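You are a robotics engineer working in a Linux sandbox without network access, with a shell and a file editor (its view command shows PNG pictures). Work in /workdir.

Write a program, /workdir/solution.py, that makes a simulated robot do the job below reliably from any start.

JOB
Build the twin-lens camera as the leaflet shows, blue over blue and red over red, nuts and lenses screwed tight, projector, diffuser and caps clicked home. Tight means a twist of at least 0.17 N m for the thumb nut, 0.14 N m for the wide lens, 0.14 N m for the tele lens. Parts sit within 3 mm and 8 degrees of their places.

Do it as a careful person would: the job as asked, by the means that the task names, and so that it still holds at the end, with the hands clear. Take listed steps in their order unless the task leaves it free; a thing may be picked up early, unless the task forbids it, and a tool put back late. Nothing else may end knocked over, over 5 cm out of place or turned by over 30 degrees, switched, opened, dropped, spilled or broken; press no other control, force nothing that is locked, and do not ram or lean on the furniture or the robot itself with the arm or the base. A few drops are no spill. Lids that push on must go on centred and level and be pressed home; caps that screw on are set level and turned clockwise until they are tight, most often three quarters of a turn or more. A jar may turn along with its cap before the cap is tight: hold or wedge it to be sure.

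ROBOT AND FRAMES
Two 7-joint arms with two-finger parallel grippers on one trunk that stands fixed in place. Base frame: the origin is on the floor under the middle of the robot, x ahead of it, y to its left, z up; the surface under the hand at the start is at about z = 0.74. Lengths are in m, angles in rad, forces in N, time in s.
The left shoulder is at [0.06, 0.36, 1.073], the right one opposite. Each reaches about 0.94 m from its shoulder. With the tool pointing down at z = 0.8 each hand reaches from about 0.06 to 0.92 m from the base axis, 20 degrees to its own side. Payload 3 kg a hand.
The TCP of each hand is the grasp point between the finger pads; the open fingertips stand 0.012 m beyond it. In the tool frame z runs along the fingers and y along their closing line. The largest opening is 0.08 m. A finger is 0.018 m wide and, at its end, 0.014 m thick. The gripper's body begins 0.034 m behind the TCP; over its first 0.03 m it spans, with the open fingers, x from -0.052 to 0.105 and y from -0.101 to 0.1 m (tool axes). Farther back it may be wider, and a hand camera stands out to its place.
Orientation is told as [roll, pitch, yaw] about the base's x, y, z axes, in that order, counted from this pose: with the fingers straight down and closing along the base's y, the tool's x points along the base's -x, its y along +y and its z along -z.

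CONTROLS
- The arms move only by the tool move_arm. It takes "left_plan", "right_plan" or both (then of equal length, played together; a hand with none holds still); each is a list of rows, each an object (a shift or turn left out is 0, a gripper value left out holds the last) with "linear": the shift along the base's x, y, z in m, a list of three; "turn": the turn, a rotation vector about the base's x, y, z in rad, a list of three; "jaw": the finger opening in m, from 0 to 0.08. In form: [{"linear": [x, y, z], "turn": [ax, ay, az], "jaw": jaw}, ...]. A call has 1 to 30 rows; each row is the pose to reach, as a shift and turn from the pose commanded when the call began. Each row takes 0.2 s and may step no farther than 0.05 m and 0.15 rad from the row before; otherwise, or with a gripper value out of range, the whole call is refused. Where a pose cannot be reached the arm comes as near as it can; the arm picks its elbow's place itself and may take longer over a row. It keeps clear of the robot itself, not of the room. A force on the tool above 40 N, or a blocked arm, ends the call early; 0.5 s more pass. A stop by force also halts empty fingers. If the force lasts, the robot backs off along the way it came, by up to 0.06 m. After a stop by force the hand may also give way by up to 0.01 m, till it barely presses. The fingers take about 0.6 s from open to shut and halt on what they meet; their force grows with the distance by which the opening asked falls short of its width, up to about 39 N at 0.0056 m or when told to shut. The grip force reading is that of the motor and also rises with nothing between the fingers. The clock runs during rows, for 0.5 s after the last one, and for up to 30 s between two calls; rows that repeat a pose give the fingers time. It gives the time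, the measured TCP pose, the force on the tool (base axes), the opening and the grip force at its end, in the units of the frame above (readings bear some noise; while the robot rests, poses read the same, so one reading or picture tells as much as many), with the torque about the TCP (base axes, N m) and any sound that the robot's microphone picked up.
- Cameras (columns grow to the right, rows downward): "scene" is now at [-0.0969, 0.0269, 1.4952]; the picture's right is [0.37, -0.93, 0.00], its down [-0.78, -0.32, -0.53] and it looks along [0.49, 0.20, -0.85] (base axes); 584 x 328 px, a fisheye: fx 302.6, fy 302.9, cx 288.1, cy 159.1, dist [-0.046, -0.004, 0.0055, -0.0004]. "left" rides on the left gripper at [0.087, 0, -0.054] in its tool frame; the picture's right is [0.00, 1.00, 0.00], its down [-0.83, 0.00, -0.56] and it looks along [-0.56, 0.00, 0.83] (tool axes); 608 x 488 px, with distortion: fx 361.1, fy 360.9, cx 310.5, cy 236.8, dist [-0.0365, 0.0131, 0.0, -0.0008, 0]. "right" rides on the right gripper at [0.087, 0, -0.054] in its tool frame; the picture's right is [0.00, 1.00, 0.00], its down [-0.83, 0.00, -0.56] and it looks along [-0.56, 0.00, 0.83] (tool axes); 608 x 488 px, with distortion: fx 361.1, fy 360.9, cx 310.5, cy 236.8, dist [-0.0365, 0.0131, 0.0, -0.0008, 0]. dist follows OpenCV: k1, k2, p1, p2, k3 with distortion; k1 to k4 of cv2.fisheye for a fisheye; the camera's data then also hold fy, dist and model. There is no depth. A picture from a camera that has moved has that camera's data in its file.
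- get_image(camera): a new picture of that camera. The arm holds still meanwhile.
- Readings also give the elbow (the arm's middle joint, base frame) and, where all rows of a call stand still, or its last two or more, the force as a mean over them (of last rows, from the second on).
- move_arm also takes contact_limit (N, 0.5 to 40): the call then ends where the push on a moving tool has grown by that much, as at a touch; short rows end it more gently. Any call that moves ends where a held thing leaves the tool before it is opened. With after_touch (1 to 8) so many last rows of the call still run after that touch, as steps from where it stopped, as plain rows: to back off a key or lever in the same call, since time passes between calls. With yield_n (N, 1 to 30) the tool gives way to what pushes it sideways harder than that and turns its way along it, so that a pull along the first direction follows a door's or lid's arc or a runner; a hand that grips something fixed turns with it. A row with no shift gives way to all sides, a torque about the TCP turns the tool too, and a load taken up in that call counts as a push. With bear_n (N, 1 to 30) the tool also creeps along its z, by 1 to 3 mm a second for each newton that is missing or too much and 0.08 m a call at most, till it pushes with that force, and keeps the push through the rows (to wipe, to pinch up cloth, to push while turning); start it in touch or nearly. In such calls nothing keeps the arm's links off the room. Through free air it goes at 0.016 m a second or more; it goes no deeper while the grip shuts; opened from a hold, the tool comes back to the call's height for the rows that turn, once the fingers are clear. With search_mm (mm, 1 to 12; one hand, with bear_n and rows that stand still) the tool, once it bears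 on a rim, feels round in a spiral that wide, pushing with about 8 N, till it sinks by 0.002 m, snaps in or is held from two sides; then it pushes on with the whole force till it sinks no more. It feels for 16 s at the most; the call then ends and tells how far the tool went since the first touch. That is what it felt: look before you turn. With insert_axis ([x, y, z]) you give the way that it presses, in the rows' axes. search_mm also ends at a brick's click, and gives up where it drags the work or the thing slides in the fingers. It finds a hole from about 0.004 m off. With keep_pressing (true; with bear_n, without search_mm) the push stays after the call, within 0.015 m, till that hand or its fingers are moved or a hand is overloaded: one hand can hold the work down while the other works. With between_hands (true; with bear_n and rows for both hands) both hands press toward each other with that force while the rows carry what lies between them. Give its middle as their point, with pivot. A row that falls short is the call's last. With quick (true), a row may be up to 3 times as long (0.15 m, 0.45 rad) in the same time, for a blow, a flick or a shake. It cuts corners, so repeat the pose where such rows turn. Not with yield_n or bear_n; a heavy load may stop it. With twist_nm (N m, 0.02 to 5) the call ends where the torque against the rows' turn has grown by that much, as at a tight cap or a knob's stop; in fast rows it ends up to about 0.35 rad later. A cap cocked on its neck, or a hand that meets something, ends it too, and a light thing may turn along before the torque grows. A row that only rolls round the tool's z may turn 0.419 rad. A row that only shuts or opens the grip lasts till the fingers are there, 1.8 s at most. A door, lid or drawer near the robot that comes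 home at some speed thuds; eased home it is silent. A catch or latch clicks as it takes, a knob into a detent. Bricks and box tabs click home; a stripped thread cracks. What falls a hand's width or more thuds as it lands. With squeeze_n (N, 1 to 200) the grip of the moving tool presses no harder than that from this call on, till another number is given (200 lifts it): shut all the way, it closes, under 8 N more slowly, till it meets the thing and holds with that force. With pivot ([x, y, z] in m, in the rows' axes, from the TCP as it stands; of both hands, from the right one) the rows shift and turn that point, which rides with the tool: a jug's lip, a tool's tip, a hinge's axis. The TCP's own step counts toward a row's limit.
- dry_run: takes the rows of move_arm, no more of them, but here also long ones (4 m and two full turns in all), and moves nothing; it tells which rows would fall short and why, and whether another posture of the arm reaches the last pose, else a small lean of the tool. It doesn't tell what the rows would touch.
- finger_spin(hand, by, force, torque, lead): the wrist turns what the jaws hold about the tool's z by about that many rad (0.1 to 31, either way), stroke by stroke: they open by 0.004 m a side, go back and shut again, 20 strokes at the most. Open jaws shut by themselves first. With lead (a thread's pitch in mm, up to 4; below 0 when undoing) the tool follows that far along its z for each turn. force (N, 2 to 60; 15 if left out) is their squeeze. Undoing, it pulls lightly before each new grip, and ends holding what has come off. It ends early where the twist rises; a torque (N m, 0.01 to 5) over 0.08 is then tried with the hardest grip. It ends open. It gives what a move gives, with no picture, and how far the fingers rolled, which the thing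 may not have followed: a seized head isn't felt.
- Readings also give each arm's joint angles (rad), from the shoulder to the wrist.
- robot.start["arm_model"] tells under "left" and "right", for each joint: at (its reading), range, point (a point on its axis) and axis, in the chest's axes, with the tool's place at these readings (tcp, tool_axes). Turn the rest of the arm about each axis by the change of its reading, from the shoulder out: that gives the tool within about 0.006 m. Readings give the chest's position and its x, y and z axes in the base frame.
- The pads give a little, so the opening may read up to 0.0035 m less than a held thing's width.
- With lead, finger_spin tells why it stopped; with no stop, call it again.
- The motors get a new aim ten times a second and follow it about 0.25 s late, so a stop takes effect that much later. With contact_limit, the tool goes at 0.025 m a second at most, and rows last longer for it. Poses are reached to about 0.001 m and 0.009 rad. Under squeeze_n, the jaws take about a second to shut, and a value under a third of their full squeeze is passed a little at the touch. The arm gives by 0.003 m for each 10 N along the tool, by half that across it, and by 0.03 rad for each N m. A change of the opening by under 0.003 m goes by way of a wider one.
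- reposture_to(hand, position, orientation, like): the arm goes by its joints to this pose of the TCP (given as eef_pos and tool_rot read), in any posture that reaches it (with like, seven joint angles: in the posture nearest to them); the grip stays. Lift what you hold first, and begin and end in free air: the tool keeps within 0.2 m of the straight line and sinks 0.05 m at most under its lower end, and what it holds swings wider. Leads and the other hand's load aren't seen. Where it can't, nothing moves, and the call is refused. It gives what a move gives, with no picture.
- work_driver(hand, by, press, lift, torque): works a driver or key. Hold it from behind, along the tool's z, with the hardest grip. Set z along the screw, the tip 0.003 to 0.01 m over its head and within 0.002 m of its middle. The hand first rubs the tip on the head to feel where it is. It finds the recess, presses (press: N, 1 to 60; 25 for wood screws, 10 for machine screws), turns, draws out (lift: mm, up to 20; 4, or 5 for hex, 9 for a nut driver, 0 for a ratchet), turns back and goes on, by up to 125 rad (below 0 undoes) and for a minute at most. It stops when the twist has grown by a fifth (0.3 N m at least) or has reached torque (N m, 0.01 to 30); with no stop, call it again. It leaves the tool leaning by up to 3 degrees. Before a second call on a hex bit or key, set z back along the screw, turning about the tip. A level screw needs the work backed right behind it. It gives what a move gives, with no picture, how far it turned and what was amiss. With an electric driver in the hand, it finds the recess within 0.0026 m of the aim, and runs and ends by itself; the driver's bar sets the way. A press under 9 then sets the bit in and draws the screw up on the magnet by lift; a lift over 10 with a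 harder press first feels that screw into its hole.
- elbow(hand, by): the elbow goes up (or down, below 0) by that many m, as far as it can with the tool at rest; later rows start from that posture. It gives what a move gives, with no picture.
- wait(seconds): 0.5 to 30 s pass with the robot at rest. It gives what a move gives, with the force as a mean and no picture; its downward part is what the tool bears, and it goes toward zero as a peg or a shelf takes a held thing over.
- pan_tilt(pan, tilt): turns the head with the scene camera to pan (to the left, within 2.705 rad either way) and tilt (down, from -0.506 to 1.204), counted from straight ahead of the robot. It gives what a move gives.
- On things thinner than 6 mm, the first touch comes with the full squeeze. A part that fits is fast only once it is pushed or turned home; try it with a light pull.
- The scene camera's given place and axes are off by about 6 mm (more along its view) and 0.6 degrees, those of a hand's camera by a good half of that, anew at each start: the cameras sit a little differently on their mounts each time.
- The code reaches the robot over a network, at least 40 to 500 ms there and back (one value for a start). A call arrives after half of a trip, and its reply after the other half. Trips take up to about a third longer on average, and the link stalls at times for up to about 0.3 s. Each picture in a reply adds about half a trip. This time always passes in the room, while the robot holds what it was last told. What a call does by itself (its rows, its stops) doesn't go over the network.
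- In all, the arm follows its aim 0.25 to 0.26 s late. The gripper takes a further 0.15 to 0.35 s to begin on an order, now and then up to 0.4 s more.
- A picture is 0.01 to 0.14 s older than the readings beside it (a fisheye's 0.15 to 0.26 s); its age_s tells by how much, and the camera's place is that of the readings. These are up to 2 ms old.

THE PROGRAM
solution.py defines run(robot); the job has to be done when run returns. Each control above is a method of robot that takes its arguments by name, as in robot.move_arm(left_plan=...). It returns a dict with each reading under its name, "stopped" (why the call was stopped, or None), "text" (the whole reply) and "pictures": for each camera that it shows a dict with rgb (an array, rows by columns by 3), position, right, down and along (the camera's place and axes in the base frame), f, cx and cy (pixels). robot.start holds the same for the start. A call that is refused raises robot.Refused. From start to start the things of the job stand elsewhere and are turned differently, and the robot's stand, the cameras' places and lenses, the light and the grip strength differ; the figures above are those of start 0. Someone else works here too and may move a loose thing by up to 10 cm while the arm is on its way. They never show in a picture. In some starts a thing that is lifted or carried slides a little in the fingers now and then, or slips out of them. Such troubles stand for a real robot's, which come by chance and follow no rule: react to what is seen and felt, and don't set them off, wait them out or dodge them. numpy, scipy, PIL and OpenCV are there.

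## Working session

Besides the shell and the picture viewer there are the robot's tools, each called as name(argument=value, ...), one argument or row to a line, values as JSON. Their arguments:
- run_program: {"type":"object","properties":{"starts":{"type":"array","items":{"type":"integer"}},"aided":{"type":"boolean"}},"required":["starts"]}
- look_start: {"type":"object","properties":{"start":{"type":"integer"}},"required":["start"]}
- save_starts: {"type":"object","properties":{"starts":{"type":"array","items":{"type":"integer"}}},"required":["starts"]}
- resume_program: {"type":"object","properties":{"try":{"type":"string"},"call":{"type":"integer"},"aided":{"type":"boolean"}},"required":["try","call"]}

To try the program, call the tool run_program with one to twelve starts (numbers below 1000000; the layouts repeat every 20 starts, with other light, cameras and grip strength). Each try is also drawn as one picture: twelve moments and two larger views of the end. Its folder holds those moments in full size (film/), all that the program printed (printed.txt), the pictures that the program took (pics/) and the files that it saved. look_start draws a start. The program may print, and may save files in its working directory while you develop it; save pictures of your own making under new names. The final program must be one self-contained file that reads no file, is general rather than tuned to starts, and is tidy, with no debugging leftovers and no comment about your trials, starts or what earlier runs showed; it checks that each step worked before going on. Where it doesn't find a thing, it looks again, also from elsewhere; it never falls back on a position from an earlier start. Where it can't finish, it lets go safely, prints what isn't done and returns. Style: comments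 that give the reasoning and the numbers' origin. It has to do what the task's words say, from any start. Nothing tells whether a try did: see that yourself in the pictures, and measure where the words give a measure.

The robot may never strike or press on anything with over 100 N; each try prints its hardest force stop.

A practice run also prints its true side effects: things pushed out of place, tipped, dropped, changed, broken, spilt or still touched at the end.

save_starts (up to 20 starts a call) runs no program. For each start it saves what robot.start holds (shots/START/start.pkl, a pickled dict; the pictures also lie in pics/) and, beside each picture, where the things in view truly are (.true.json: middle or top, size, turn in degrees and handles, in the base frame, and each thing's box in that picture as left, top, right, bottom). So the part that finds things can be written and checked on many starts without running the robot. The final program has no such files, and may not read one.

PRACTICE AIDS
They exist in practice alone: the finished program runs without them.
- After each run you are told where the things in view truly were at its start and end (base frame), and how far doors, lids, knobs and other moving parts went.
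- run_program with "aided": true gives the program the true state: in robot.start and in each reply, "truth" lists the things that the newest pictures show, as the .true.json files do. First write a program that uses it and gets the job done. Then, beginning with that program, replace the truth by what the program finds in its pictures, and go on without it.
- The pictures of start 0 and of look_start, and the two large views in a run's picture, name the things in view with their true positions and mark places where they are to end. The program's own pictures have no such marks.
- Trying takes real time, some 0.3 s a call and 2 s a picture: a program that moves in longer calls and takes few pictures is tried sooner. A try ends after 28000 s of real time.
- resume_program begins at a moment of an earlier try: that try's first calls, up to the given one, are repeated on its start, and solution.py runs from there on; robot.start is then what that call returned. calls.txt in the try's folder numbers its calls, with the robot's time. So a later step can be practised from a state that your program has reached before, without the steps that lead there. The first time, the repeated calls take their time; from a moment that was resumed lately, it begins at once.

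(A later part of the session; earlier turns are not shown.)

```bash
cd /workdir; cat src/p3b* src/p4_arm*
```

```text
# ---------------------------------------------------------------- finding what has fallen

# Parts that are the same either way up.
TWO_WAY = ("filter", "baffle", "spacer")
# In a hunt, parts score 0.6 to 1 in their true poses, and other things under 0.55.
LIKELY, SURE = 0.56, 0.68


def surface(things, places, side=1):
    """The level of the things' top (or, with side -1, underside) at each place; else infinite."""
    levels = np.full(len(places), -side * np.inf)
    # Rays from 100 m off are as good as parallel.
    eye = places.mean(0) + UP * side * 100
    for thing in things:
        hits = places[:, 2] + side * 100 * (1 - thing.cast(eye, places - eye)[0])
        levels = np.maximum(levels, hits) if side > 0 else np.minimum(levels, hits)
    return levels


class Clues:
    """What a view shows that the known things don't account for."""

    def __init__(self, view, known, ground):
        self.view = view
        # What each pixel should show, worked out at half the resolution.
        columns, rows = (np.arange(0.5, size, 2) for size in view.size)
        pixels = grid(rows, columns)[:, ::-1]
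        rays, depth = view.rays(pixels), np.full(len(pixels), np.inf)
        colour = np.where(ground.holds(view.on_level(pixels, ground.cells[0, 0, 2])), TABLE, ANY)
        for thing in known + [view.hand]:
            outline = view.project(thing.corners())
            near = ((pixels > outline.min(0) - 9) & (pixels < outline.max(0) + 9)).all(1)
            near = np.flatnonzero(near | (thing is view.hand))
            hit, shade = thing.cast(view.position, rays[near])
            first = hit < depth[near]
            depth[near[first]], colour[near[first]] = hit[first], shade[first]
        colour = np.kron(colour.reshape(len(rows), -1), np.ones((2, 2))).astype(np.uint8)
        # Things are known to 2 px, so a pixel may have any colour that is foreseen that near.
        wide, narrow = np.ones((5, 5), np.uint8), np.ones((3, 3), np.uint8)
        foreseen = [cv2.dilate((colour == c).astype(np.uint8), wide) > 0 for c in range(ANY + 1)]
        self.odd = ~(foreseen & view.masks).any(0) & ~view.masks[TABLE]
        # Edges are sorted into eight directions and spread by 2 px; foreseen ones count half.
        angles = np.arange(8) * np.pi / 8
        normals = np.c_[np.cos(angles), np.sin(angles)]
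        slopes = np.sqrt(abs(slope_tensor(view) @ (normals[:, [0, 0, 1]] * normals[:, [0, 1, 1]]).T))
        edges = slopes / (slopes + 4) * (slopes / (slopes.max(2, keepdims=True) + 1e-6)) ** 4
        borderland = np.sum(foreseen, 0) > 1
        edges[borderland] /= 2
        self.edges = cv2.GaussianBlur(cv2.dilate(edges.astype(np.float32), narrow), (0, 0), 1.2)
        # A light part on the light base shows by its edges alone.
        self.odd_edges = (edges.max(2) > 0.55) & ~borderland & (colour == LIGHT)
        # A polished wall may mirror the table, but more often it doesn't.
        self.masks = np.dstack([*view.masks[:ANY], 1 - view.masks[TABLE] / 2]).astype(np.float16)

    def read(self, image, points, *index):
        at = np.clip(np.rint(self.view.project(points)).astype(int), 0, self.view.size - 1)
        return image[(at[..., 1], at[..., 0], *index)]

    def oddness(self, kind, places):
        """The share of odd pixels in a part's colours round each place; NaN where out of sight."""
        view = self.view
        colours = list({c for solid in MODELS[kind] for c in (solid.top, solid.wall)} - {ANY})
        odd = (self.odd | self.odd_edges) & view.masks[colours].any(0)
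        blur = 0.5 * Thing(kind, UP).radius * view.focal[0] / (view.position[2] - places[0, 2])
        shares = self.read(cv2.GaussianBlur(odd.astype(np.float32), (0, 0), blur), places)
        hidden = view.cast([view.hand], places - view.position)[0] < 1
        return np.where(view.inside(view.project(places), 8) & ~hidden, shares, np.nan)

    def rate(self, thing, shifts):
        """Three shares for each shift of the thing: of its borders that lie on edges, of its area
        that has its colours, and of its surroundings in which nothing odd is left."""
        points, _, normals = borders(self.view, thing, [], 2)
        area, colours = stencil(self.view, thing, [], True, 500)
        own = colours != TABLE
        if len(points) < 8 or own.all() or not own.any():
            return np.zeros((3, len(shifts)))
        few, shifts = slice(None, None, 1 + len(points) // 60), shifts[:, None]
        directions = np.rint(np.arctan2(*normals[few].T[::-1]) / np.pi * 8).astype(int) % 8
        return np.array([self.read(self.edges, shifts + points[few], directions).mean(1),
                         self.read(self.masks, shifts + area[own], colours[own]).mean(1),
                         1 - self.read(self.odd, shifts + area[~own]).mean(1)])


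def suspects(clues, kind, known, cells):
    """Where, among these cells of the table, the views show something like this part."""
    level = cells[0, 2]
    if kind == "plate":
        return [guess for lift in (0, 0.04) for clue in clues
                for guess in guesses(clue.view, kind, level + lift)
                if np.hypot(*(cells - guess.position)[:, :2].T).min() < Ground.CELL]
    part = Thing(kind, UP)
    heights = np.maximum(surface(known, cells), level) + min(part.radius, part.height / 2)
    shares = np.array([clue.oddness(kind, np.c_[cells[:, :2], heights]) for clue in clues])
    # Of places that are equally odd, those that more views show come first.
    shares, found = np.nansum(shares, 0) / (np.isfinite(shares).sum(0) + 0.5), []
    while shares.max() > 0.1 and len(found) < 8:
        found.append(Thing(kind, cells[shares.argmax()]))
        found[-1].sh = shares.max()  #DBG
        shares[np.hypot(*(cells - found[-1].position)[:, :2].T) < max(0.022, part.radius * 1.5)] = 0
    return found


def attitudes(thing):
    """The ways in which a part may lie, 15 degrees apart. The long plate is taken to lie face up
    at about its given yaw, and needs finer steps."""
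    if thing.kind == "plate":
        angles = grid([0], np.arange(-20, 21, 2.5), np.arange(-30, 31, 15))
        return thing.axes @ Rotation.from_euler("ZYX", angles, degrees=True).as_matrix()
    angles = [(heading, tilt, roll) for tilt in range(0, 91 if thing.kind in TWO_WAY else 181, 15)
              for heading in np.linspace(0, 360, round(23 * np.sin(np.radians(tilt))) + 1, False)
              for roll in ((0, 30, 60) if thing.kind == "board" else (0,))]
    return Rotation.from_euler("ZYZ", angles, degrees=True).as_matrix()


def hunt(clues, suspect, known, level, seats=()):
    """The part in its likeliest pose within 18 mm of a suspect place, with a score up to about 1.

    Each attitude is tried at places 3 mm apart, resting on the table or on known things; the best
    are fitted to all views at once. Seats are further poses to try, in which it rests in a hole.
    """
    clues = [clue for clue in clues if in_sight(clue.view, suspect) > 0.6] or clues
    views, cell, origin = [clue.view for clue in clues], 3 * MM, suspect.position
    span, here = np.arange(-50, 51), np.zeros((1, 3))
    levels = np.maximum(level, surface(known, origin + grid(span, span, [0]) * cell))
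    levels = levels.reshape(len(span), -1)

    def resting(thing, steps):
        near = span[abs(span) * cell < np.hypot(thing.radius, thing.height / 2)]
        own = thing.middle + grid(near, near, [0]) * cell
        under = surface([thing], own, -1)
        at = np.rint((own[np.isfinite(under)] - origin) / cell + steps[:, None]).astype(int)
        at = np.clip(at + 50, 0, 100)
        lifts = (levels[at[..., 0], at[..., 1]] - under[np.isfinite(under)]).max(1)
        return steps * cell + UP * lifts[:, None]

    steps, ranked = grid(span[44:-44], span[44:-44], [0]), []
    for axes in attitudes(suspect):
        thing = Thing(suspect.kind, origin - axes[:, 2] * suspect.height / 2, axes)
        shifts = resting(thing, steps)
        usual = UP * np.median(shifts[:, 2])
        rating = sum(clue.rate(thing.moved(usual), shifts - usual).sum(0) for clue in clues)
        ranked.append((rating.max(), thing.moved(shifts[rating.argmax()])))
    ranked = [thing for _, thing in sorted(ranked, key=lambda entry: -entry[0])]
    on_end = [thing for thing in ranked if abs(thing.axes[2, 2]) > 0.99999]
    found = []
    for start in [*seats, *on_end, *(thing for thing in ranked[:14] if thing not in on_end)]:
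        # On end is how most parts come to rest: that is kept exactly, and preferred a little.
        square = start in on_end or start in seats
        swing = 0 if square else 0.2
        spread = 3 * MM, 3 * MM, 3 * MM, swing, swing, 0.2 if start.kind in KEYED else 0
        thing, share = fit(views, start, spread, known, start.axes, (5, 3, 2, 1.5))
        _, colours, halo = np.mean([clue.rate(thing, here)[:, 0] for clue in clues], 0)
        gap = 0 if start in seats else abs(resting(thing, here)[0, 2]) / MM
        odd = np.nan_to_num([clue.oddness(thing.kind, thing.middle[None]) for clue in clues]).mean()
        score = (share * np.sqrt(colours * halo) + 0.1 * odd + 0.04 * square
                 - 0.05 * np.clip(gap - 1.5, 0, 5))
        count = sum(len(borders(view, thing, known, 3)[0]) for view in views)
        found.append(((score - 0.36) * count, score, thing))
        thing.info = share, colours, halo, gap  #DBG
    DBG["hunt"] = found  #DBG
    # Of two poses with the same outline, the one that accounts for more edges is the true one.
    return max(found, key=lambda entry: entry[0])[1:]


# ---------------------------------------------------------------- moving

TOOL_DOWN = np.diag([-1.0, 1.0, -1.0])
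# With the tool upright at the table's level an arm gets to 0.80 m from its shoulder.
REACH = 0.775
# The last joint has 5.72 rad; this much either way of its middle leaves a little for the elbow.
WRIST = 2.7


class Trouble(Exception):
    """A step went wrong; it may be tried again."""


class Missing(Trouble):
    """A thing was not found, though it was looked for from everywhere."""


def rotation(pose):
    return Rotation.from_euler("xyz", pose[3:]).as_matrix()


def hand_at(pose, opening=0.0):
    return fingers(pose[:3], rotation(pose) @ TOOL_DOWN, opening)


def gripper_at(pose, opening):
    hand = hand_at(pose, opening)
    return Thing("gripper", hand.position, hand.axes, hand.solids + BODY)


def raised(pose, by):
    return pose + np.r_[0, 0, by, 0, 0, 0]


def drawn_back(pose, by):
    """The pose so far back along the fingers."""
    return pose + np.r_[rotation(pose)[:, 2] * by, 0, 0, 0]


def depth_in_hand(part, pose):
    """How far the hand must draw back from the pose till its fingertips are clear of the part."""
    back = rotation(pose)[:, 2]
    return part.extent(back) - pose[:3] @ back + TIP


def path_through(poses, step):
    """Poses along straight lines through the given ones, at most step and 0.13 rad apart."""
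    path = [poses[0]]
    for pose in poses[1:]:
        way = pose - path[-1]
        count = 1 + int(max(np.linalg.norm(way[:3]) / step, np.linalg.norm(way[3:]) / 0.13))
        path += list(path[-1] + way * np.arange(1, count + 1)[:, None] / count)
    return path


def pose_for(held, position, yaw):
    """The pose, at this yaw of the hand, in which a held part stands upright at position."""
    lean = np.cross(TOOL_DOWN @ held.axes[:, 2], UP)
    size = np.linalg.norm(lean) + 1e-9
    turn = rz(yaw) @ spin(lean / size * np.arcsin(min(size, 1)))
    roll, pitch, heading = Rotation.from_matrix(turn).as_euler("xyz")
    return np.r_[position - turn @ TOOL_DOWN @ held.position, roll, pitch, yaw + wrap(heading - yaw)]


class Arm:
    """One arm. A pose is x, y, z, roll, pitch and yaw; the yaw counts on past half a turn."""

    def __init__(self, robot, side):
        self.robot, self.side, self.sign = robot, side, 1 if side == "left" else -1
        self.shoulder = np.array([0.06, 0.36 * self.sign, 1.073])
        self.held, self.width = None, 0  # The held part in the tool's axes, and its width there.
        self.tint, self.heard = None, ""
        self.read(robot.start)
        picture = robot.start["pictures"][side]
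        self.mount = np.r_[(picture["position"] - self.pose[:3]) @ camera_axes(picture), 0, 0, 0]

    def easy_yaw(self, point):
        """The yaw at the middle of the wrist's range, with the tool at this point."""
        return np.arctan2(*(point[:2] - self.shoulder[:2])[::-1]) - self.sign * np.pi / 4

    def wound(self, yaw, point):
        return self.easy_yaw(point) + wrap(yaw - self.easy_yaw(point))

    def strain(self, pose):
        """How awkward the pose is with the elbow up, as so many m of room; infinite if too much.

        By the arm's model, upper arm and forearm are 0.327 and 0.393 m long, and the forearm's
        axis points 0.21 rad under its line. The wrist is 0.207 m behind the TCP and 0.088 m aside.
        """
        ahead, _, back = rotation(pose).T
        forearm = span = pose[:3] + 0.207 * back - self.shoulder
        for _ in range(3):
            aside = unit(forearm - (forearm @ back) * back)
            wrist = span - 0.088 * aside
            far, hinge = np.linalg.norm(wrist), unit(np.cross(UP, wrist))
            dip = 0.21 + np.arccos(min(1, (0.393 ** 2 + far ** 2 - 0.327 ** 2) / (0.786 * far)))
            forearm = spin(hinge * dip) @ wrist / far
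            # A leaning tool that comes near the forearm's line may flip the wrist over.
            in_line = np.cross(forearm, hinge) @ back + 0.7 * abs(hinge @ back) < 0.3
            if in_line:
                break
        roll = np.arctan2(np.cross(aside, ahead) @ back, aside @ ahead) + self.sign * np.pi / 4
        roll = max(abs(wrap(roll)), abs(pose[5] - self.easy_yaw(pose)))
        # The elbow folds to 0.22 m and stretches to 0.71 m. More than 0.2 m past the robot's
        # middle the hand would meet the other, parked one.
        if not 0.235 < far < 0.695 or roll > WRIST or pose[1] * self.sign < -0.2:
            return np.inf
        return roll ** 2 * MM + 0.2 * max(0, 0.35 - far) + 0.2 * (in_line and abs(pose[4]) > 0.2)

    def load(self, pose=None):
        return self.held.on(hand_at(self.pose if pose is None else pose))

    def has_lost_part(self):
        return self.held and self.opening < self.width - 5 * MM

    def read(self, reply):
        position, (roll, pitch, yaw) = (np.array(reply[f"{self.side}_{name}"])
                                        for name in ("eef_pos", "tool_rot"))
        self.pose = np.r_[position, roll, pitch, self.wound(yaw, position)]
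        self.opening = reply[f"{self.side}_opening"]
        self.joints = np.array(reply[f"{self.side}_joint angles"])
        self.twist = reply[f"{self.side}_moment"][2]
        self.heard += "".join(line for line in reply["text"].splitlines() if "heard" in line)

    def rows(self, rows, **options):
        """Plays rows; tells whether they ran to their end."""
        try:
            reply = self.robot.move_arm(**{f"{self.side}_plan": rows}, **options)
        except self.robot.Refused as refusal:
            raise Trouble(f"a move was refused: {refusal}")
        self.read(reply)
        dbg_reply(self, reply, options)  #DBG
        if self.has_lost_part():
            raise Trouble(f"the {self.held.kind} left the fingers")
        return not reply["stopped"]

    def move(self, *poses, step=0.045, jaw=None, **options):
        """Goes through the poses in straight lines; False if a touch ended the move."""
        path = path_through([self.pose, *poses], step)
        grip = {} if jaw is None else {"jaw": jaw}
        # 24 rows turn by less than half a turn, so that their rotation vectors don't flip.
        for first in range(0, len(path) - 1, 24):
            start, *leg = path[first:first + 25]
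            rows = [dict(linear=(pose[:3] - start[:3]).tolist(),
                         turn=turn_between(rotation(start), rotation(pose)).tolist(), **grip)
                    for pose in leg]
            if not self.rows(rows, **options):
                return False
            miss = self.pose - leg[-1]
            if np.linalg.norm(miss[:3]) > 10 * MM or np.linalg.norm(miss[3:]) > 0.06:
                raise Trouble(f"the {self.side} arm fell short of its aim")
        return True

    def go(self, *poses, **options):
        """A move through what should be free air."""
        if not self.move(*poses, **options):
            raise Trouble(f"the {self.side} hand met something on its way")

    def unwind(self):
        """Turns of the hand wind joints 1 and 3 against each other, and the elbow then swings
        out sideways, where it may meet the room. This brings it back over the shoulder."""
        first, second, third, fourth, _, sixth, last = self.joints
        if (abs(third) > 0.35 and abs(last + self.sign * np.pi / 4) < WRIST - 0.2
                and abs(self.pose[4]) < 0.3):
            before = self.pose  #DBG
            with suppress(self.robot.Refused):
                self.read(self.robot.reposture_to(
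                    hand=self.side, position=self.pose[:3].tolist(),
                    orientation=wrap(self.pose[3:]).tolist(),
                    like=[first + third, second, 0, fourth, 0, sixth, last]))
            dbg("  unwind", self.side, round(third, 2), "->", self.joints[2], (self.pose - before) * 1000)  #DBG

    def settle(self, pose):
        """Each move ends up to 1 mm off at random; small corrections take that out."""
        for _ in range(4):
            miss = pose - self.pose
            if flat(miss) < 0.45 * MM and abs(miss[2]) < MM and abs(miss[3:]).max() < 0.008:
                break
            self.go(pose)

    def feel(self, pose, step=2 * MM):
        """Moves toward the pose until it touches; 2 mm a row keeps the late stop under 10 N."""
        return not self.move(pose, step=step, contact_limit=3)

    def shut(self, force):
        self.rows([{"jaw": 0}], squeeze_n=force)

    def open(self, opening):
        self.held = None
        self.rows([{"jaw": opening}])

    def look(self):
        # The hand creeps for a moment after a move, and a picture comes without readings.
        self.read(self.robot.wait(seconds=0.5))
        picture = self.robot.get_image(camera=self.side)["pictures"][self.side]
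        view = View(picture, hand_at(self.pose, self.opening), self.mount, self.tint)
        self.tint = view.tint
        dbg_view(self, view)  #DBG
        return view
```

```bash
cd /workdir; cat src/p5_bench*
```

```text
# ---------------------------------------------------------------- the bench

Grip = namedtuple("Grip", "tip width")
# How high over a part's foot the fingertips go, and how wide the part is there (mm). The tips
# are as low as lets them clear the part's neighbours once it is in place.
GRIPS = {kind: Grip(tip * MM, width * MM) for kind, (tip, width) in {
    "board": (5.5, 26.6), "filter": (8, 19.4), "baffle": (10, 33), "projector": (13, 21.4),
    "spacer": (15, 15.4), "plate": (-4, 47.6), "nut": (6, 23.6), "diffuser": (9, 23),
    "wide": (20, 39.8), "tele": (37, 31), "blue cap": (2.5, 45.6), "red cap": (2.5, 36.6)}.items()}
TIP = 12 * MM
# The fingers stand this much wider than a part when they come down round it, or let go of it.
WIDE, AJAR = 14 * MM, 8 * MM
# The gripper as the other hand's camera shows it, 5 mm oversize: the slim body, the lump behind
# it, the camera on its stalk, the body's wider top, and the wrist.
BODY = [box((26, 106), -70, -29, ANY), box((29, 27), -70, -36, ANY, at=(-28, 0)),
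        box((55, 20), -110, -37, ANY, at=(55, 0)), box((57, 106), -110, -65, ANY),
        box((85, 106), -250, -100, ANY)]
# A hand this high over the table passes over the leaflet.
OVERHEAD = 0.295


def landing(held):
    """How to set a held part down: the hand's pitch, the part's remaining lean as a share of the
    angle at which it would tip, and whether it will stand.

    The gripper may lean till it is 4 mm nearer the table than the part is. A part that gets well
    within its tipping angle that way will stand; any other is laid on its side.
    """
    pitches = np.arange(-0.6, 1.15, 0.01)
    downs = np.c_[-np.sin(pitches), 0 * pitches, np.cos(pitches)]
    gripper = gripper_at(np.zeros(6), 0).within(hand_at(np.zeros(6)))
    blocked = 9 * (gripper.extent(downs) > held.extent(downs) + 4 * MM)
    tilts = np.arccos(np.clip(-downs @ held.axes[:, 2], -1, 1))
    if held.kind in TWO_WAY:
        tilts = np.minimum(tilts, np.pi - tilts)
    foot = held.solids[0].radius or held.solids[0].half.min()
    leans = tilts / np.arctan(foot / (0.55 * held.height)) + blocked
    stands = leans.min() < 0.7
    if not stands:
        leans = abs(tilts - np.pi / 2) / np.arctan(held.height / 2 / held.radius) + blocked
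    return pitches[leans.argmin()], leans.min(), stands


class Bench:
    """What is known of the table, and the moves and looks that depend on it."""

    def __init__(self, robot):
        self.arms = [Arm(robot, side) for side in ("left", "right")]
        self.unparked = list(self.arms)
        self.table = 0.74
        self.ground = Ground(self.table, [])
        # The work is the base and all that is fitted to it.
        self.loose, self.work, self.fixed = [], [], []
        self.aim, self.shunned = None, []  # The pose being tried, and those that led to trouble.
        self.seats = []  # Where a part that slips from the fingers may drop into place.

    def things(self, near, without=None):
        """The known things that may be in the way of a hand or a look at this point."""
        return [thing for thing in self.loose + self.work + self.fixed if thing is not without
                and flat(thing.position - near[:3]) < 0.2 + thing.radius]

    def obstacles(self, without=None):
        rims = [thing.edges(thing.position + UP)[0][::2]
                for thing in self.loose + self.work + self.fixed if thing is not without]
        return np.vstack(rims + [self.ground.leaflet])

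    def gaps(self, pose, opening, points):
        """How much room the fingers' parts and the gripper's body have in this pose."""
        near = np.hypot(*(points - drawn_back(pose, 0.1)[:3])[:, :2].T) < 0.25
        return gripper_at(pose, opening).gaps(points[near])

    def merit(self, arm, pose, opening, points, room=0.5 * MM):
        """Rates a pose by its room, up to 15 mm, then by the arm's ease; None if it won't do."""
        strain = max(arm.strain(pose), arm.strain(drawn_back(pose, 0.06)))
        if np.isinf(strain) or gripper_at(pose, opening).bottom < self.table - MM / 2:
            return None
        gaps = self.gaps(pose, opening, points)
        if gaps.min() < room:
            return None
        troubles = sum(flat(pose - bad) < 0.03 and abs(pose[5] - bad[5]) < 0.5
                       for bad in self.shunned)
        # The logarithm makes the first millimetres of room count most.
        ease = 8 * MM * np.log(np.minimum(gaps / MM, 15) + 2).sum()
        return ease - strain - troubles * 0.05

    def travel(self, arm, pose, opening=None):
        """Takes one hand to the pose, with the other one out of its way."""
        for other in [a for a in self.unparked if a is not arm]:
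            self.park(other)
        self.unparked = [arm]
        self.cross(arm, pose, opening)
        if arm.pose[2] > pose[2] + 3 * MM:
            arm.go(pose)

    def cross(self, arm, pose, opening=None):
        """Goes to the pose, or to above it, just high enough to clear everything by 15 mm, and
        by 20 mm with a held part, which may slide down between the pads."""
        points, stops = self.obstacles(), np.array([arm.pose, pose])
        if abs(stops[:, 4]).max() > 0.3 and abs(pose - arm.pose)[3:].max() > 0.1:
            # The hand travels and turns upright, and leans only at the ends of its way.
            stops = stops[[0, 0, 1, 1]]
            stops[1:3, 3:5] = 0

        def clear(pose):
            moving = [gripper_at(pose, 0.08)] + ([arm.load(pose)] if arm.held else [])
            return (min(thing.bottom for thing in moving) > self.table + 10 * MM
                    and self.gaps(pose, max(arm.opening, opening or 0), points).min() > 15 * MM
                    and all(load.gaps(points).min() > 20 * MM for load in moving[1:]))

        for level in np.arange(stops[:, 2].min(), 1.2, 0.01):
            stops[:, 2] = np.maximum(stops[:, 2], level)
            if all(map(clear, path_through(stops, 0.015))):
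                break
        # Whatever falls from the hand rolls on at the hand's speed, so parts go at 0.1 m/s.
        for leg in np.split(stops, [3]):
            arm.go(*leg, jaw=opening, step=0.02 if arm.held else 0.045)
            arm.unwind()

    def park(self, arm):
        """Takes a hand up in front of its own shoulder, with its slim side to the other arm."""
        self.cross(arm, np.r_[0.6, 0.38 * arm.sign, self.table + 0.34, 0, 0, -arm.sign * np.pi / 2])

    def look_from(self, arm, pose):
        """Looks from this pose, or from as near to it as reach and room allow."""
        pose, points, opening = pose.copy(), self.obstacles(), None if arm.held else 0.08
        out = pose[:2] - arm.shoulder[:2]
        # Drawn in closer than 0.35 m, an arm throws its elbow out behind.
        pose[:2] = arm.shoulder[:2] + out * np.clip(flat(out), 0.35, REACH - 0.02) / flat(out)
        while self.gaps(pose, opening or arm.opening, points).min() < 15 * MM:
            pose = raised(pose, 0.01)
        self.travel(arm, pose, opening)
        return arm.look()

    def nearest_arm(self, point):
        return min(self.arms, key=lambda arm: flat(point - arm.shoulder))

    # ------------------------------------------------------------ finding things

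    def overviews(self, yaw):
        """Views of all that the arms reach. They slant by 23 degrees: steeper ones catch glare."""
        for arm, ys in zip(self.arms[::-1], ((-0.3, -0.08), (0.14, 0.36, 0.58))):
            for k, y in enumerate(ys):
                for x in (0.42, 0.55, 0.68)[::(-1) ** k]:
                    pose = np.r_[x, y, self.table + OVERHEAD, 0, 0.2, yaw * arm.sign]
                    yield arm, self.look_from(arm, pose)

    def views_round(self, point):
        """Views of a point's surroundings from three sides."""
        arm = self.nearest_arm(point)
        for turn in (0, 2, -2):
            yaw = arm.easy_yaw(point) + turn
            yield self.look_from(arm, np.r_[point + rz(yaw) @ (0, 0, 0.19), 0, 0.1, yaw])

    def survey(self, wanted):
        """Finds the wanted things and the leaflet, and calibrates both cameras on the way."""
        views, sightings = [], []
        for yaw in (0, -1.2, 1):
            for arm, view in self.overviews(yaw):
                views.append((arm, view))
                sightings += detect(view, MODELS, self.table)
            self.ground = Ground(self.table, [view for _, view in views])
            if not self.take_stock(sightings, wanted):
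                break
        if not self.work:
            raise Missing("the base was not found")
        for arm in self.arms:
            self.calibrate(arm)
        base, sightings = self.work, []
        for arm, view in views:
            view.remount(arm.mount)
            sightings += detect(view, MODELS, self.table)
        self.ground = Ground(self.table, [view for _, view in views])
        self.take_stock(sightings, wanted)
        self.work = base
        dbg_stock(self, sightings)  #DBG

    def take_stock(self, sightings, wanted):
        """Sets up the bench from the sightings; tells how many things are missing."""
        things = elect(sightings, wanted)
        self.work = [thing for thing in things if thing.kind == "base"]
        self.loose = [thing for thing in things if thing.kind != "base"]
        self.fixed = [Thing("rails", thing.position - UP * PLATE_REST * MM, thing.axes, RAILS)
                      for thing in things if thing.kind == "plate"]
        return len(wanted) - len(things)

    def calibrate(self, arm):
        """Finds how the camera sits on the hand, from eight views round the base or a part."""
        thing = self.work[0]
        if flat(thing.position - arm.shoulder) > REACH - 0.05:
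            thing = min(self.loose, key=lambda t: abs(flat(t.position - arm.shoulder) - 0.62))
        for _ in range(3):
            views = []
            for k, turn in enumerate(np.linspace(2.2, -2.2, 8)):
                yaw = arm.easy_yaw(thing.position) + turn
                aside = (0, 0.05 * (-1) ** k, 0.13 + 0.03 * (k % 3 == 0))
                pose = np.r_[thing.position + rz(yaw) @ aside, 0, 0, yaw]
                views.append(self.look_from(arm, pose))
            mount, found, share = fit_mount(views, thing, arm.mount,
                                            self.things(thing.position, thing))
            dbg("calibrate", arm.side, thing.kind, mount * 1000, found.position * 1000, share)  #DBG
            if share > 0.6:
                arm.mount = mount
                if thing is self.work[0]:
                    self.work = [found]
                return
            thing = self.find_work()[0] if thing is self.work[0] else self.seek_anew(thing)
        raise Trouble(f"the {arm.side} camera could not be calibrated")

    def sites(self, kind, first):
        """Places at which to look closely for a part: this one, then any odd ones within 0.45 m."""
        yield np.r_[first[:2], self.table]
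        for yaw in (0, -1):
            known = self.loose + self.work + self.fixed
            clues = [Clues(view, known, self.ground) for _, view in self.overviews(yaw)]
            for suspect in suspects(clues, kind, known, self.ground.around(first, 0.45))[:4]:
                yield np.r_[suspect.position[:2], self.table]

    def is_gone(self, part, views):
        """Whether the views show the place of a standing part, but none of them the part."""
        others = self.things(part.position, part)
        scores = [match(view, slide(view, part, 4 * MM, (0,), others), others, halo=True)
                  for view in views if in_sight(view, part, others) > 0.9]
        return self.stands(part) and max(scores, default=1) < 0.5

    def search(self, kind, site, gone):
        """The best find for a part round a site, with its score. What falls may push other things
        aside: the work is followed, and loose parts that have left their places go to gone."""
        views = list(self.views_round(site))
        if flat(site - self.work[0].position) < 0.2:
            any(self.follow_work(view, []) for view in views)
        gone += [part for part in self.things(site)
                 if part in self.loose and self.is_gone(part, views)]
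        self.loose = [part for part in self.loose if part not in gone]
        known = self.loose + self.work + self.fixed
        clues = [Clues(view, known, self.ground) for view in views]
        seats, best = [seat for seat in self.seats if seat.kind == kind], (0, None)
        for suspect in suspects(clues, kind, known, self.ground.around(site, 0.15)):
            if best[0] < SURE:
                best = max(best, hunt(clues, suspect, known, self.table, seats),
                           key=lambda found: found[0])
                dbg("seek", kind, suspect.position[:2] * 1000, round(best[0], 2), best[1].middle * 1000, round(np.degrees(best[1].tilt)), dbg_truth(best[1]))  #DBG
        return best

    def seek(self, kind, first):
        """Finds a part that is not on the bench's list, however it lies, and puts it there."""
        gone = []
        for site in self.sites(kind, first):
            score, part = self.search(kind, site, gone)
            if 0.25 < score < SURE and flat(part.middle - site) > 0.04:
                score, part = self.search(kind, np.r_[part.middle[:2], self.table], gone)
            if score > LIKELY:
                # Nothing rests on the flat table with a lean of a few degrees.
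                if part.tilt < 0.1 and abs(part.position[2] - self.table) < 2.5 * MM:
                    part = Thing(kind, [*part.position[:2], self.table], rz(part.yaw))
                self.loose.append(part)
                for other in gone:
                    dbg("gone", other.kind)  #DBG
                    self.seek(other.kind, other.middle)
                return part
        raise Missing(f"no {kind} was found")

    def seek_anew(self, part):
        self.loose.remove(part)
        return self.seek(part.kind, part.middle)

    def stands(self, part):
        """Whether the part is upright on the table, or the plate level on the table or its rails."""
        return part.tilt < 0.01 and part.position[2] < self.table + (PLATE_REST + 2) * MM

    def follow_work(self, view, others, reach=8 * MM, swing=0.06):
        """Updates the work's place, since it slides at a light push; False if it is not seen."""
        whole = merged(self.work)
        others = others + [t for t in self.things(whole.position) if t not in self.work]
        starts = [whole, locate(view, whole, reach, others, swing)[0]]
        found, share = pin_down(view, starts, (5 * MM, 5 * MM, 0, 0, 0, 0.04), others)
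        # Slivers of the parts inside may be too thin to show their colour.
        score = match(view, found, others, halo=True, floor=0.3)
        dbg("  work", (found.position - whole.position) * 1000, round(found.yaw - whole.yaw, 4), round(share, 2), round(score, 2), dbg_truth(self.work[0].within(whole).on(found)))  #DBG
        if share < 0.4 or score < 0.6:
            return False
        self.work = [thing.within(whole).on(found) for thing in self.work]
        return True

    def find_work(self):
        overviews = (view for yaw in (0, -1) for _, view in self.overviews(yaw))
        for view in chain(self.views_round(self.work[0].position), overviews):
            if self.follow_work(view, []) or self.follow_work(view, [], 0.12, 0.5):
                return self.work
        raise Missing("the base was not found again")

    # ------------------------------------------------------------ choosing grips

    def grips(self, arm, part, leans=(0,)):
        """The ways to take a part from above: merit, pose and width; the best come first."""
        grip, points, found = GRIPS[part.kind], self.obstacles(part), []
        yaws, offsets = np.arange(0, 6.2, np.pi / 24), [0]
        if part.kind == "plate":
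            # Only across its width, and anywhere between its rails.
            yaws, offsets = (0, np.pi), np.arange(-48, 49, 12) * MM
        elif part.kind == "board":
            # At these angles its barrel is narrowest; at others it turns between the pads.
            yaws = np.radians(np.arange(15, 360, 30))
        for yaw, lean, offset in grid(yaws, leans, offsets):
            # A leaning finger's corner, 9 mm off its middle, hangs lower than its tip would.
            position = part.point([offset, 0, grip.tip + TIP + 9 * MM * abs(lean)])
            turn = Rotation.from_matrix(part.axes) * Rotation.from_euler("yz", (lean, yaw))
            roll, pitch, yaw = turn.as_euler("xyz")
            pose = np.r_[position, roll, pitch, arm.wound(yaw, position)]
            pose = raised(pose, max(0, self.table + MM - hand_at(pose, grip.width + WIDE).bottom))
            merit = self.merit(arm, pose, grip.width + WIDE, points)
            if merit is not None:
                found.append((merit - 0.03 * abs(lean) - 0.5 * abs(offset), pose, grip.width))
        return sorted(found, key=lambda option: -option[0])

    def rescues(self, arm, part):
        """The ways to take a small part however it lies: across its axis or by its ends, a board
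        also by its edges. Those come first after which it can be set down most nearly upright."""
        tops = part.middle + grid(*[np.arange(-60, 61, 5) * MM] * 2, [0])
        tops[:, 2] = surface(self.things(part.middle, part), tops)
        points = np.vstack([self.obstacles(part), tops[np.isfinite(tops[:, 2])]])
        own, found = part.edges(part.middle + UP)[0], []
        level = min(part.axes.T[:2], key=lambda axis: abs(axis[2]))
        for yaw in np.arctan2(level[1], level[0]) + np.arange(24) * np.pi / 12:
            # How nearly the closing line runs along each of the part's axes.
            along = abs(rz(yaw)[:, 1] @ part.axes)
            holds = [(GRIPS[part.kind].width, share, along[2]) for share in (0.5, 0.75)]
            holds += [(part.height, 0.5, flat(along))]
            if part.kind == "board":
                holds += [(2 * part.solids[0].half[0], 0.1, np.sqrt(1.000001 - max(along[:2]) ** 2))]
            # The pads square a part that is up to 0.2 rad askew. The fingertips go 3 or 7 mm
            # past its middle.
            for width, share, skew in (hold for hold in holds if hold[2] < 0.2):
                for pitch, depth in grid(np.arange(-0.6, 0.7, 0.1), (3 * MM, 7 * MM)):
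                    middle = part.point(UP * part.height * share)
                    pose = drawn_back(np.r_[middle, 0, pitch, arm.wound(yaw, middle)], TIP - depth)
                    merit = self.merit(arm, pose, width + WIDE, points)
                    if merit is not None and self.gaps(pose, width + AJAR, own).min() > 0:
                        _, lean, stands = landing(part.within(hand_at(pose)))
                        merit += 0.2 * stands - 0.05 * lean ** 2 - 0.01 * abs(pitch)
                        merit += 5 * depth - 0.1 * skew
                        found.append((merit, pose, width))
        return sorted(found, key=lambda option: -option[0])

    def free_places(self, part, arms, wish):
        """Places on bare table that these arms reach. Those come first that are near, have the
        wished room (m) round them, and are 0.1 m from the table's edge."""
        bare = cv2.distanceTransform(self.ground.bare.astype(np.uint8), cv2.DIST_L2, 5)
        good = np.minimum(bare * Ground.CELL, self.ground.inland) > part.radius + 0.015
        for arm in arms:
            good &= abs(np.linalg.norm((self.ground.cells - arm.shoulder)[..., :2], axis=2) - 0.53) < 0.2
        spots, inland = self.ground.cells[good][::7], self.ground.inland[good][::7]
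        room = cKDTree(self.obstacles(part)[:, :2]).query(spots[:, :2])[0] - part.radius
        merits = (np.minimum(room, wish) + 0.6 * np.minimum(inland, 0.1)
                  - 0.1 * np.hypot(*(spots - part.position)[:, :2].T))
        return [spots[k] for k in np.argsort(-merits) if room[k] > 0.02]
```

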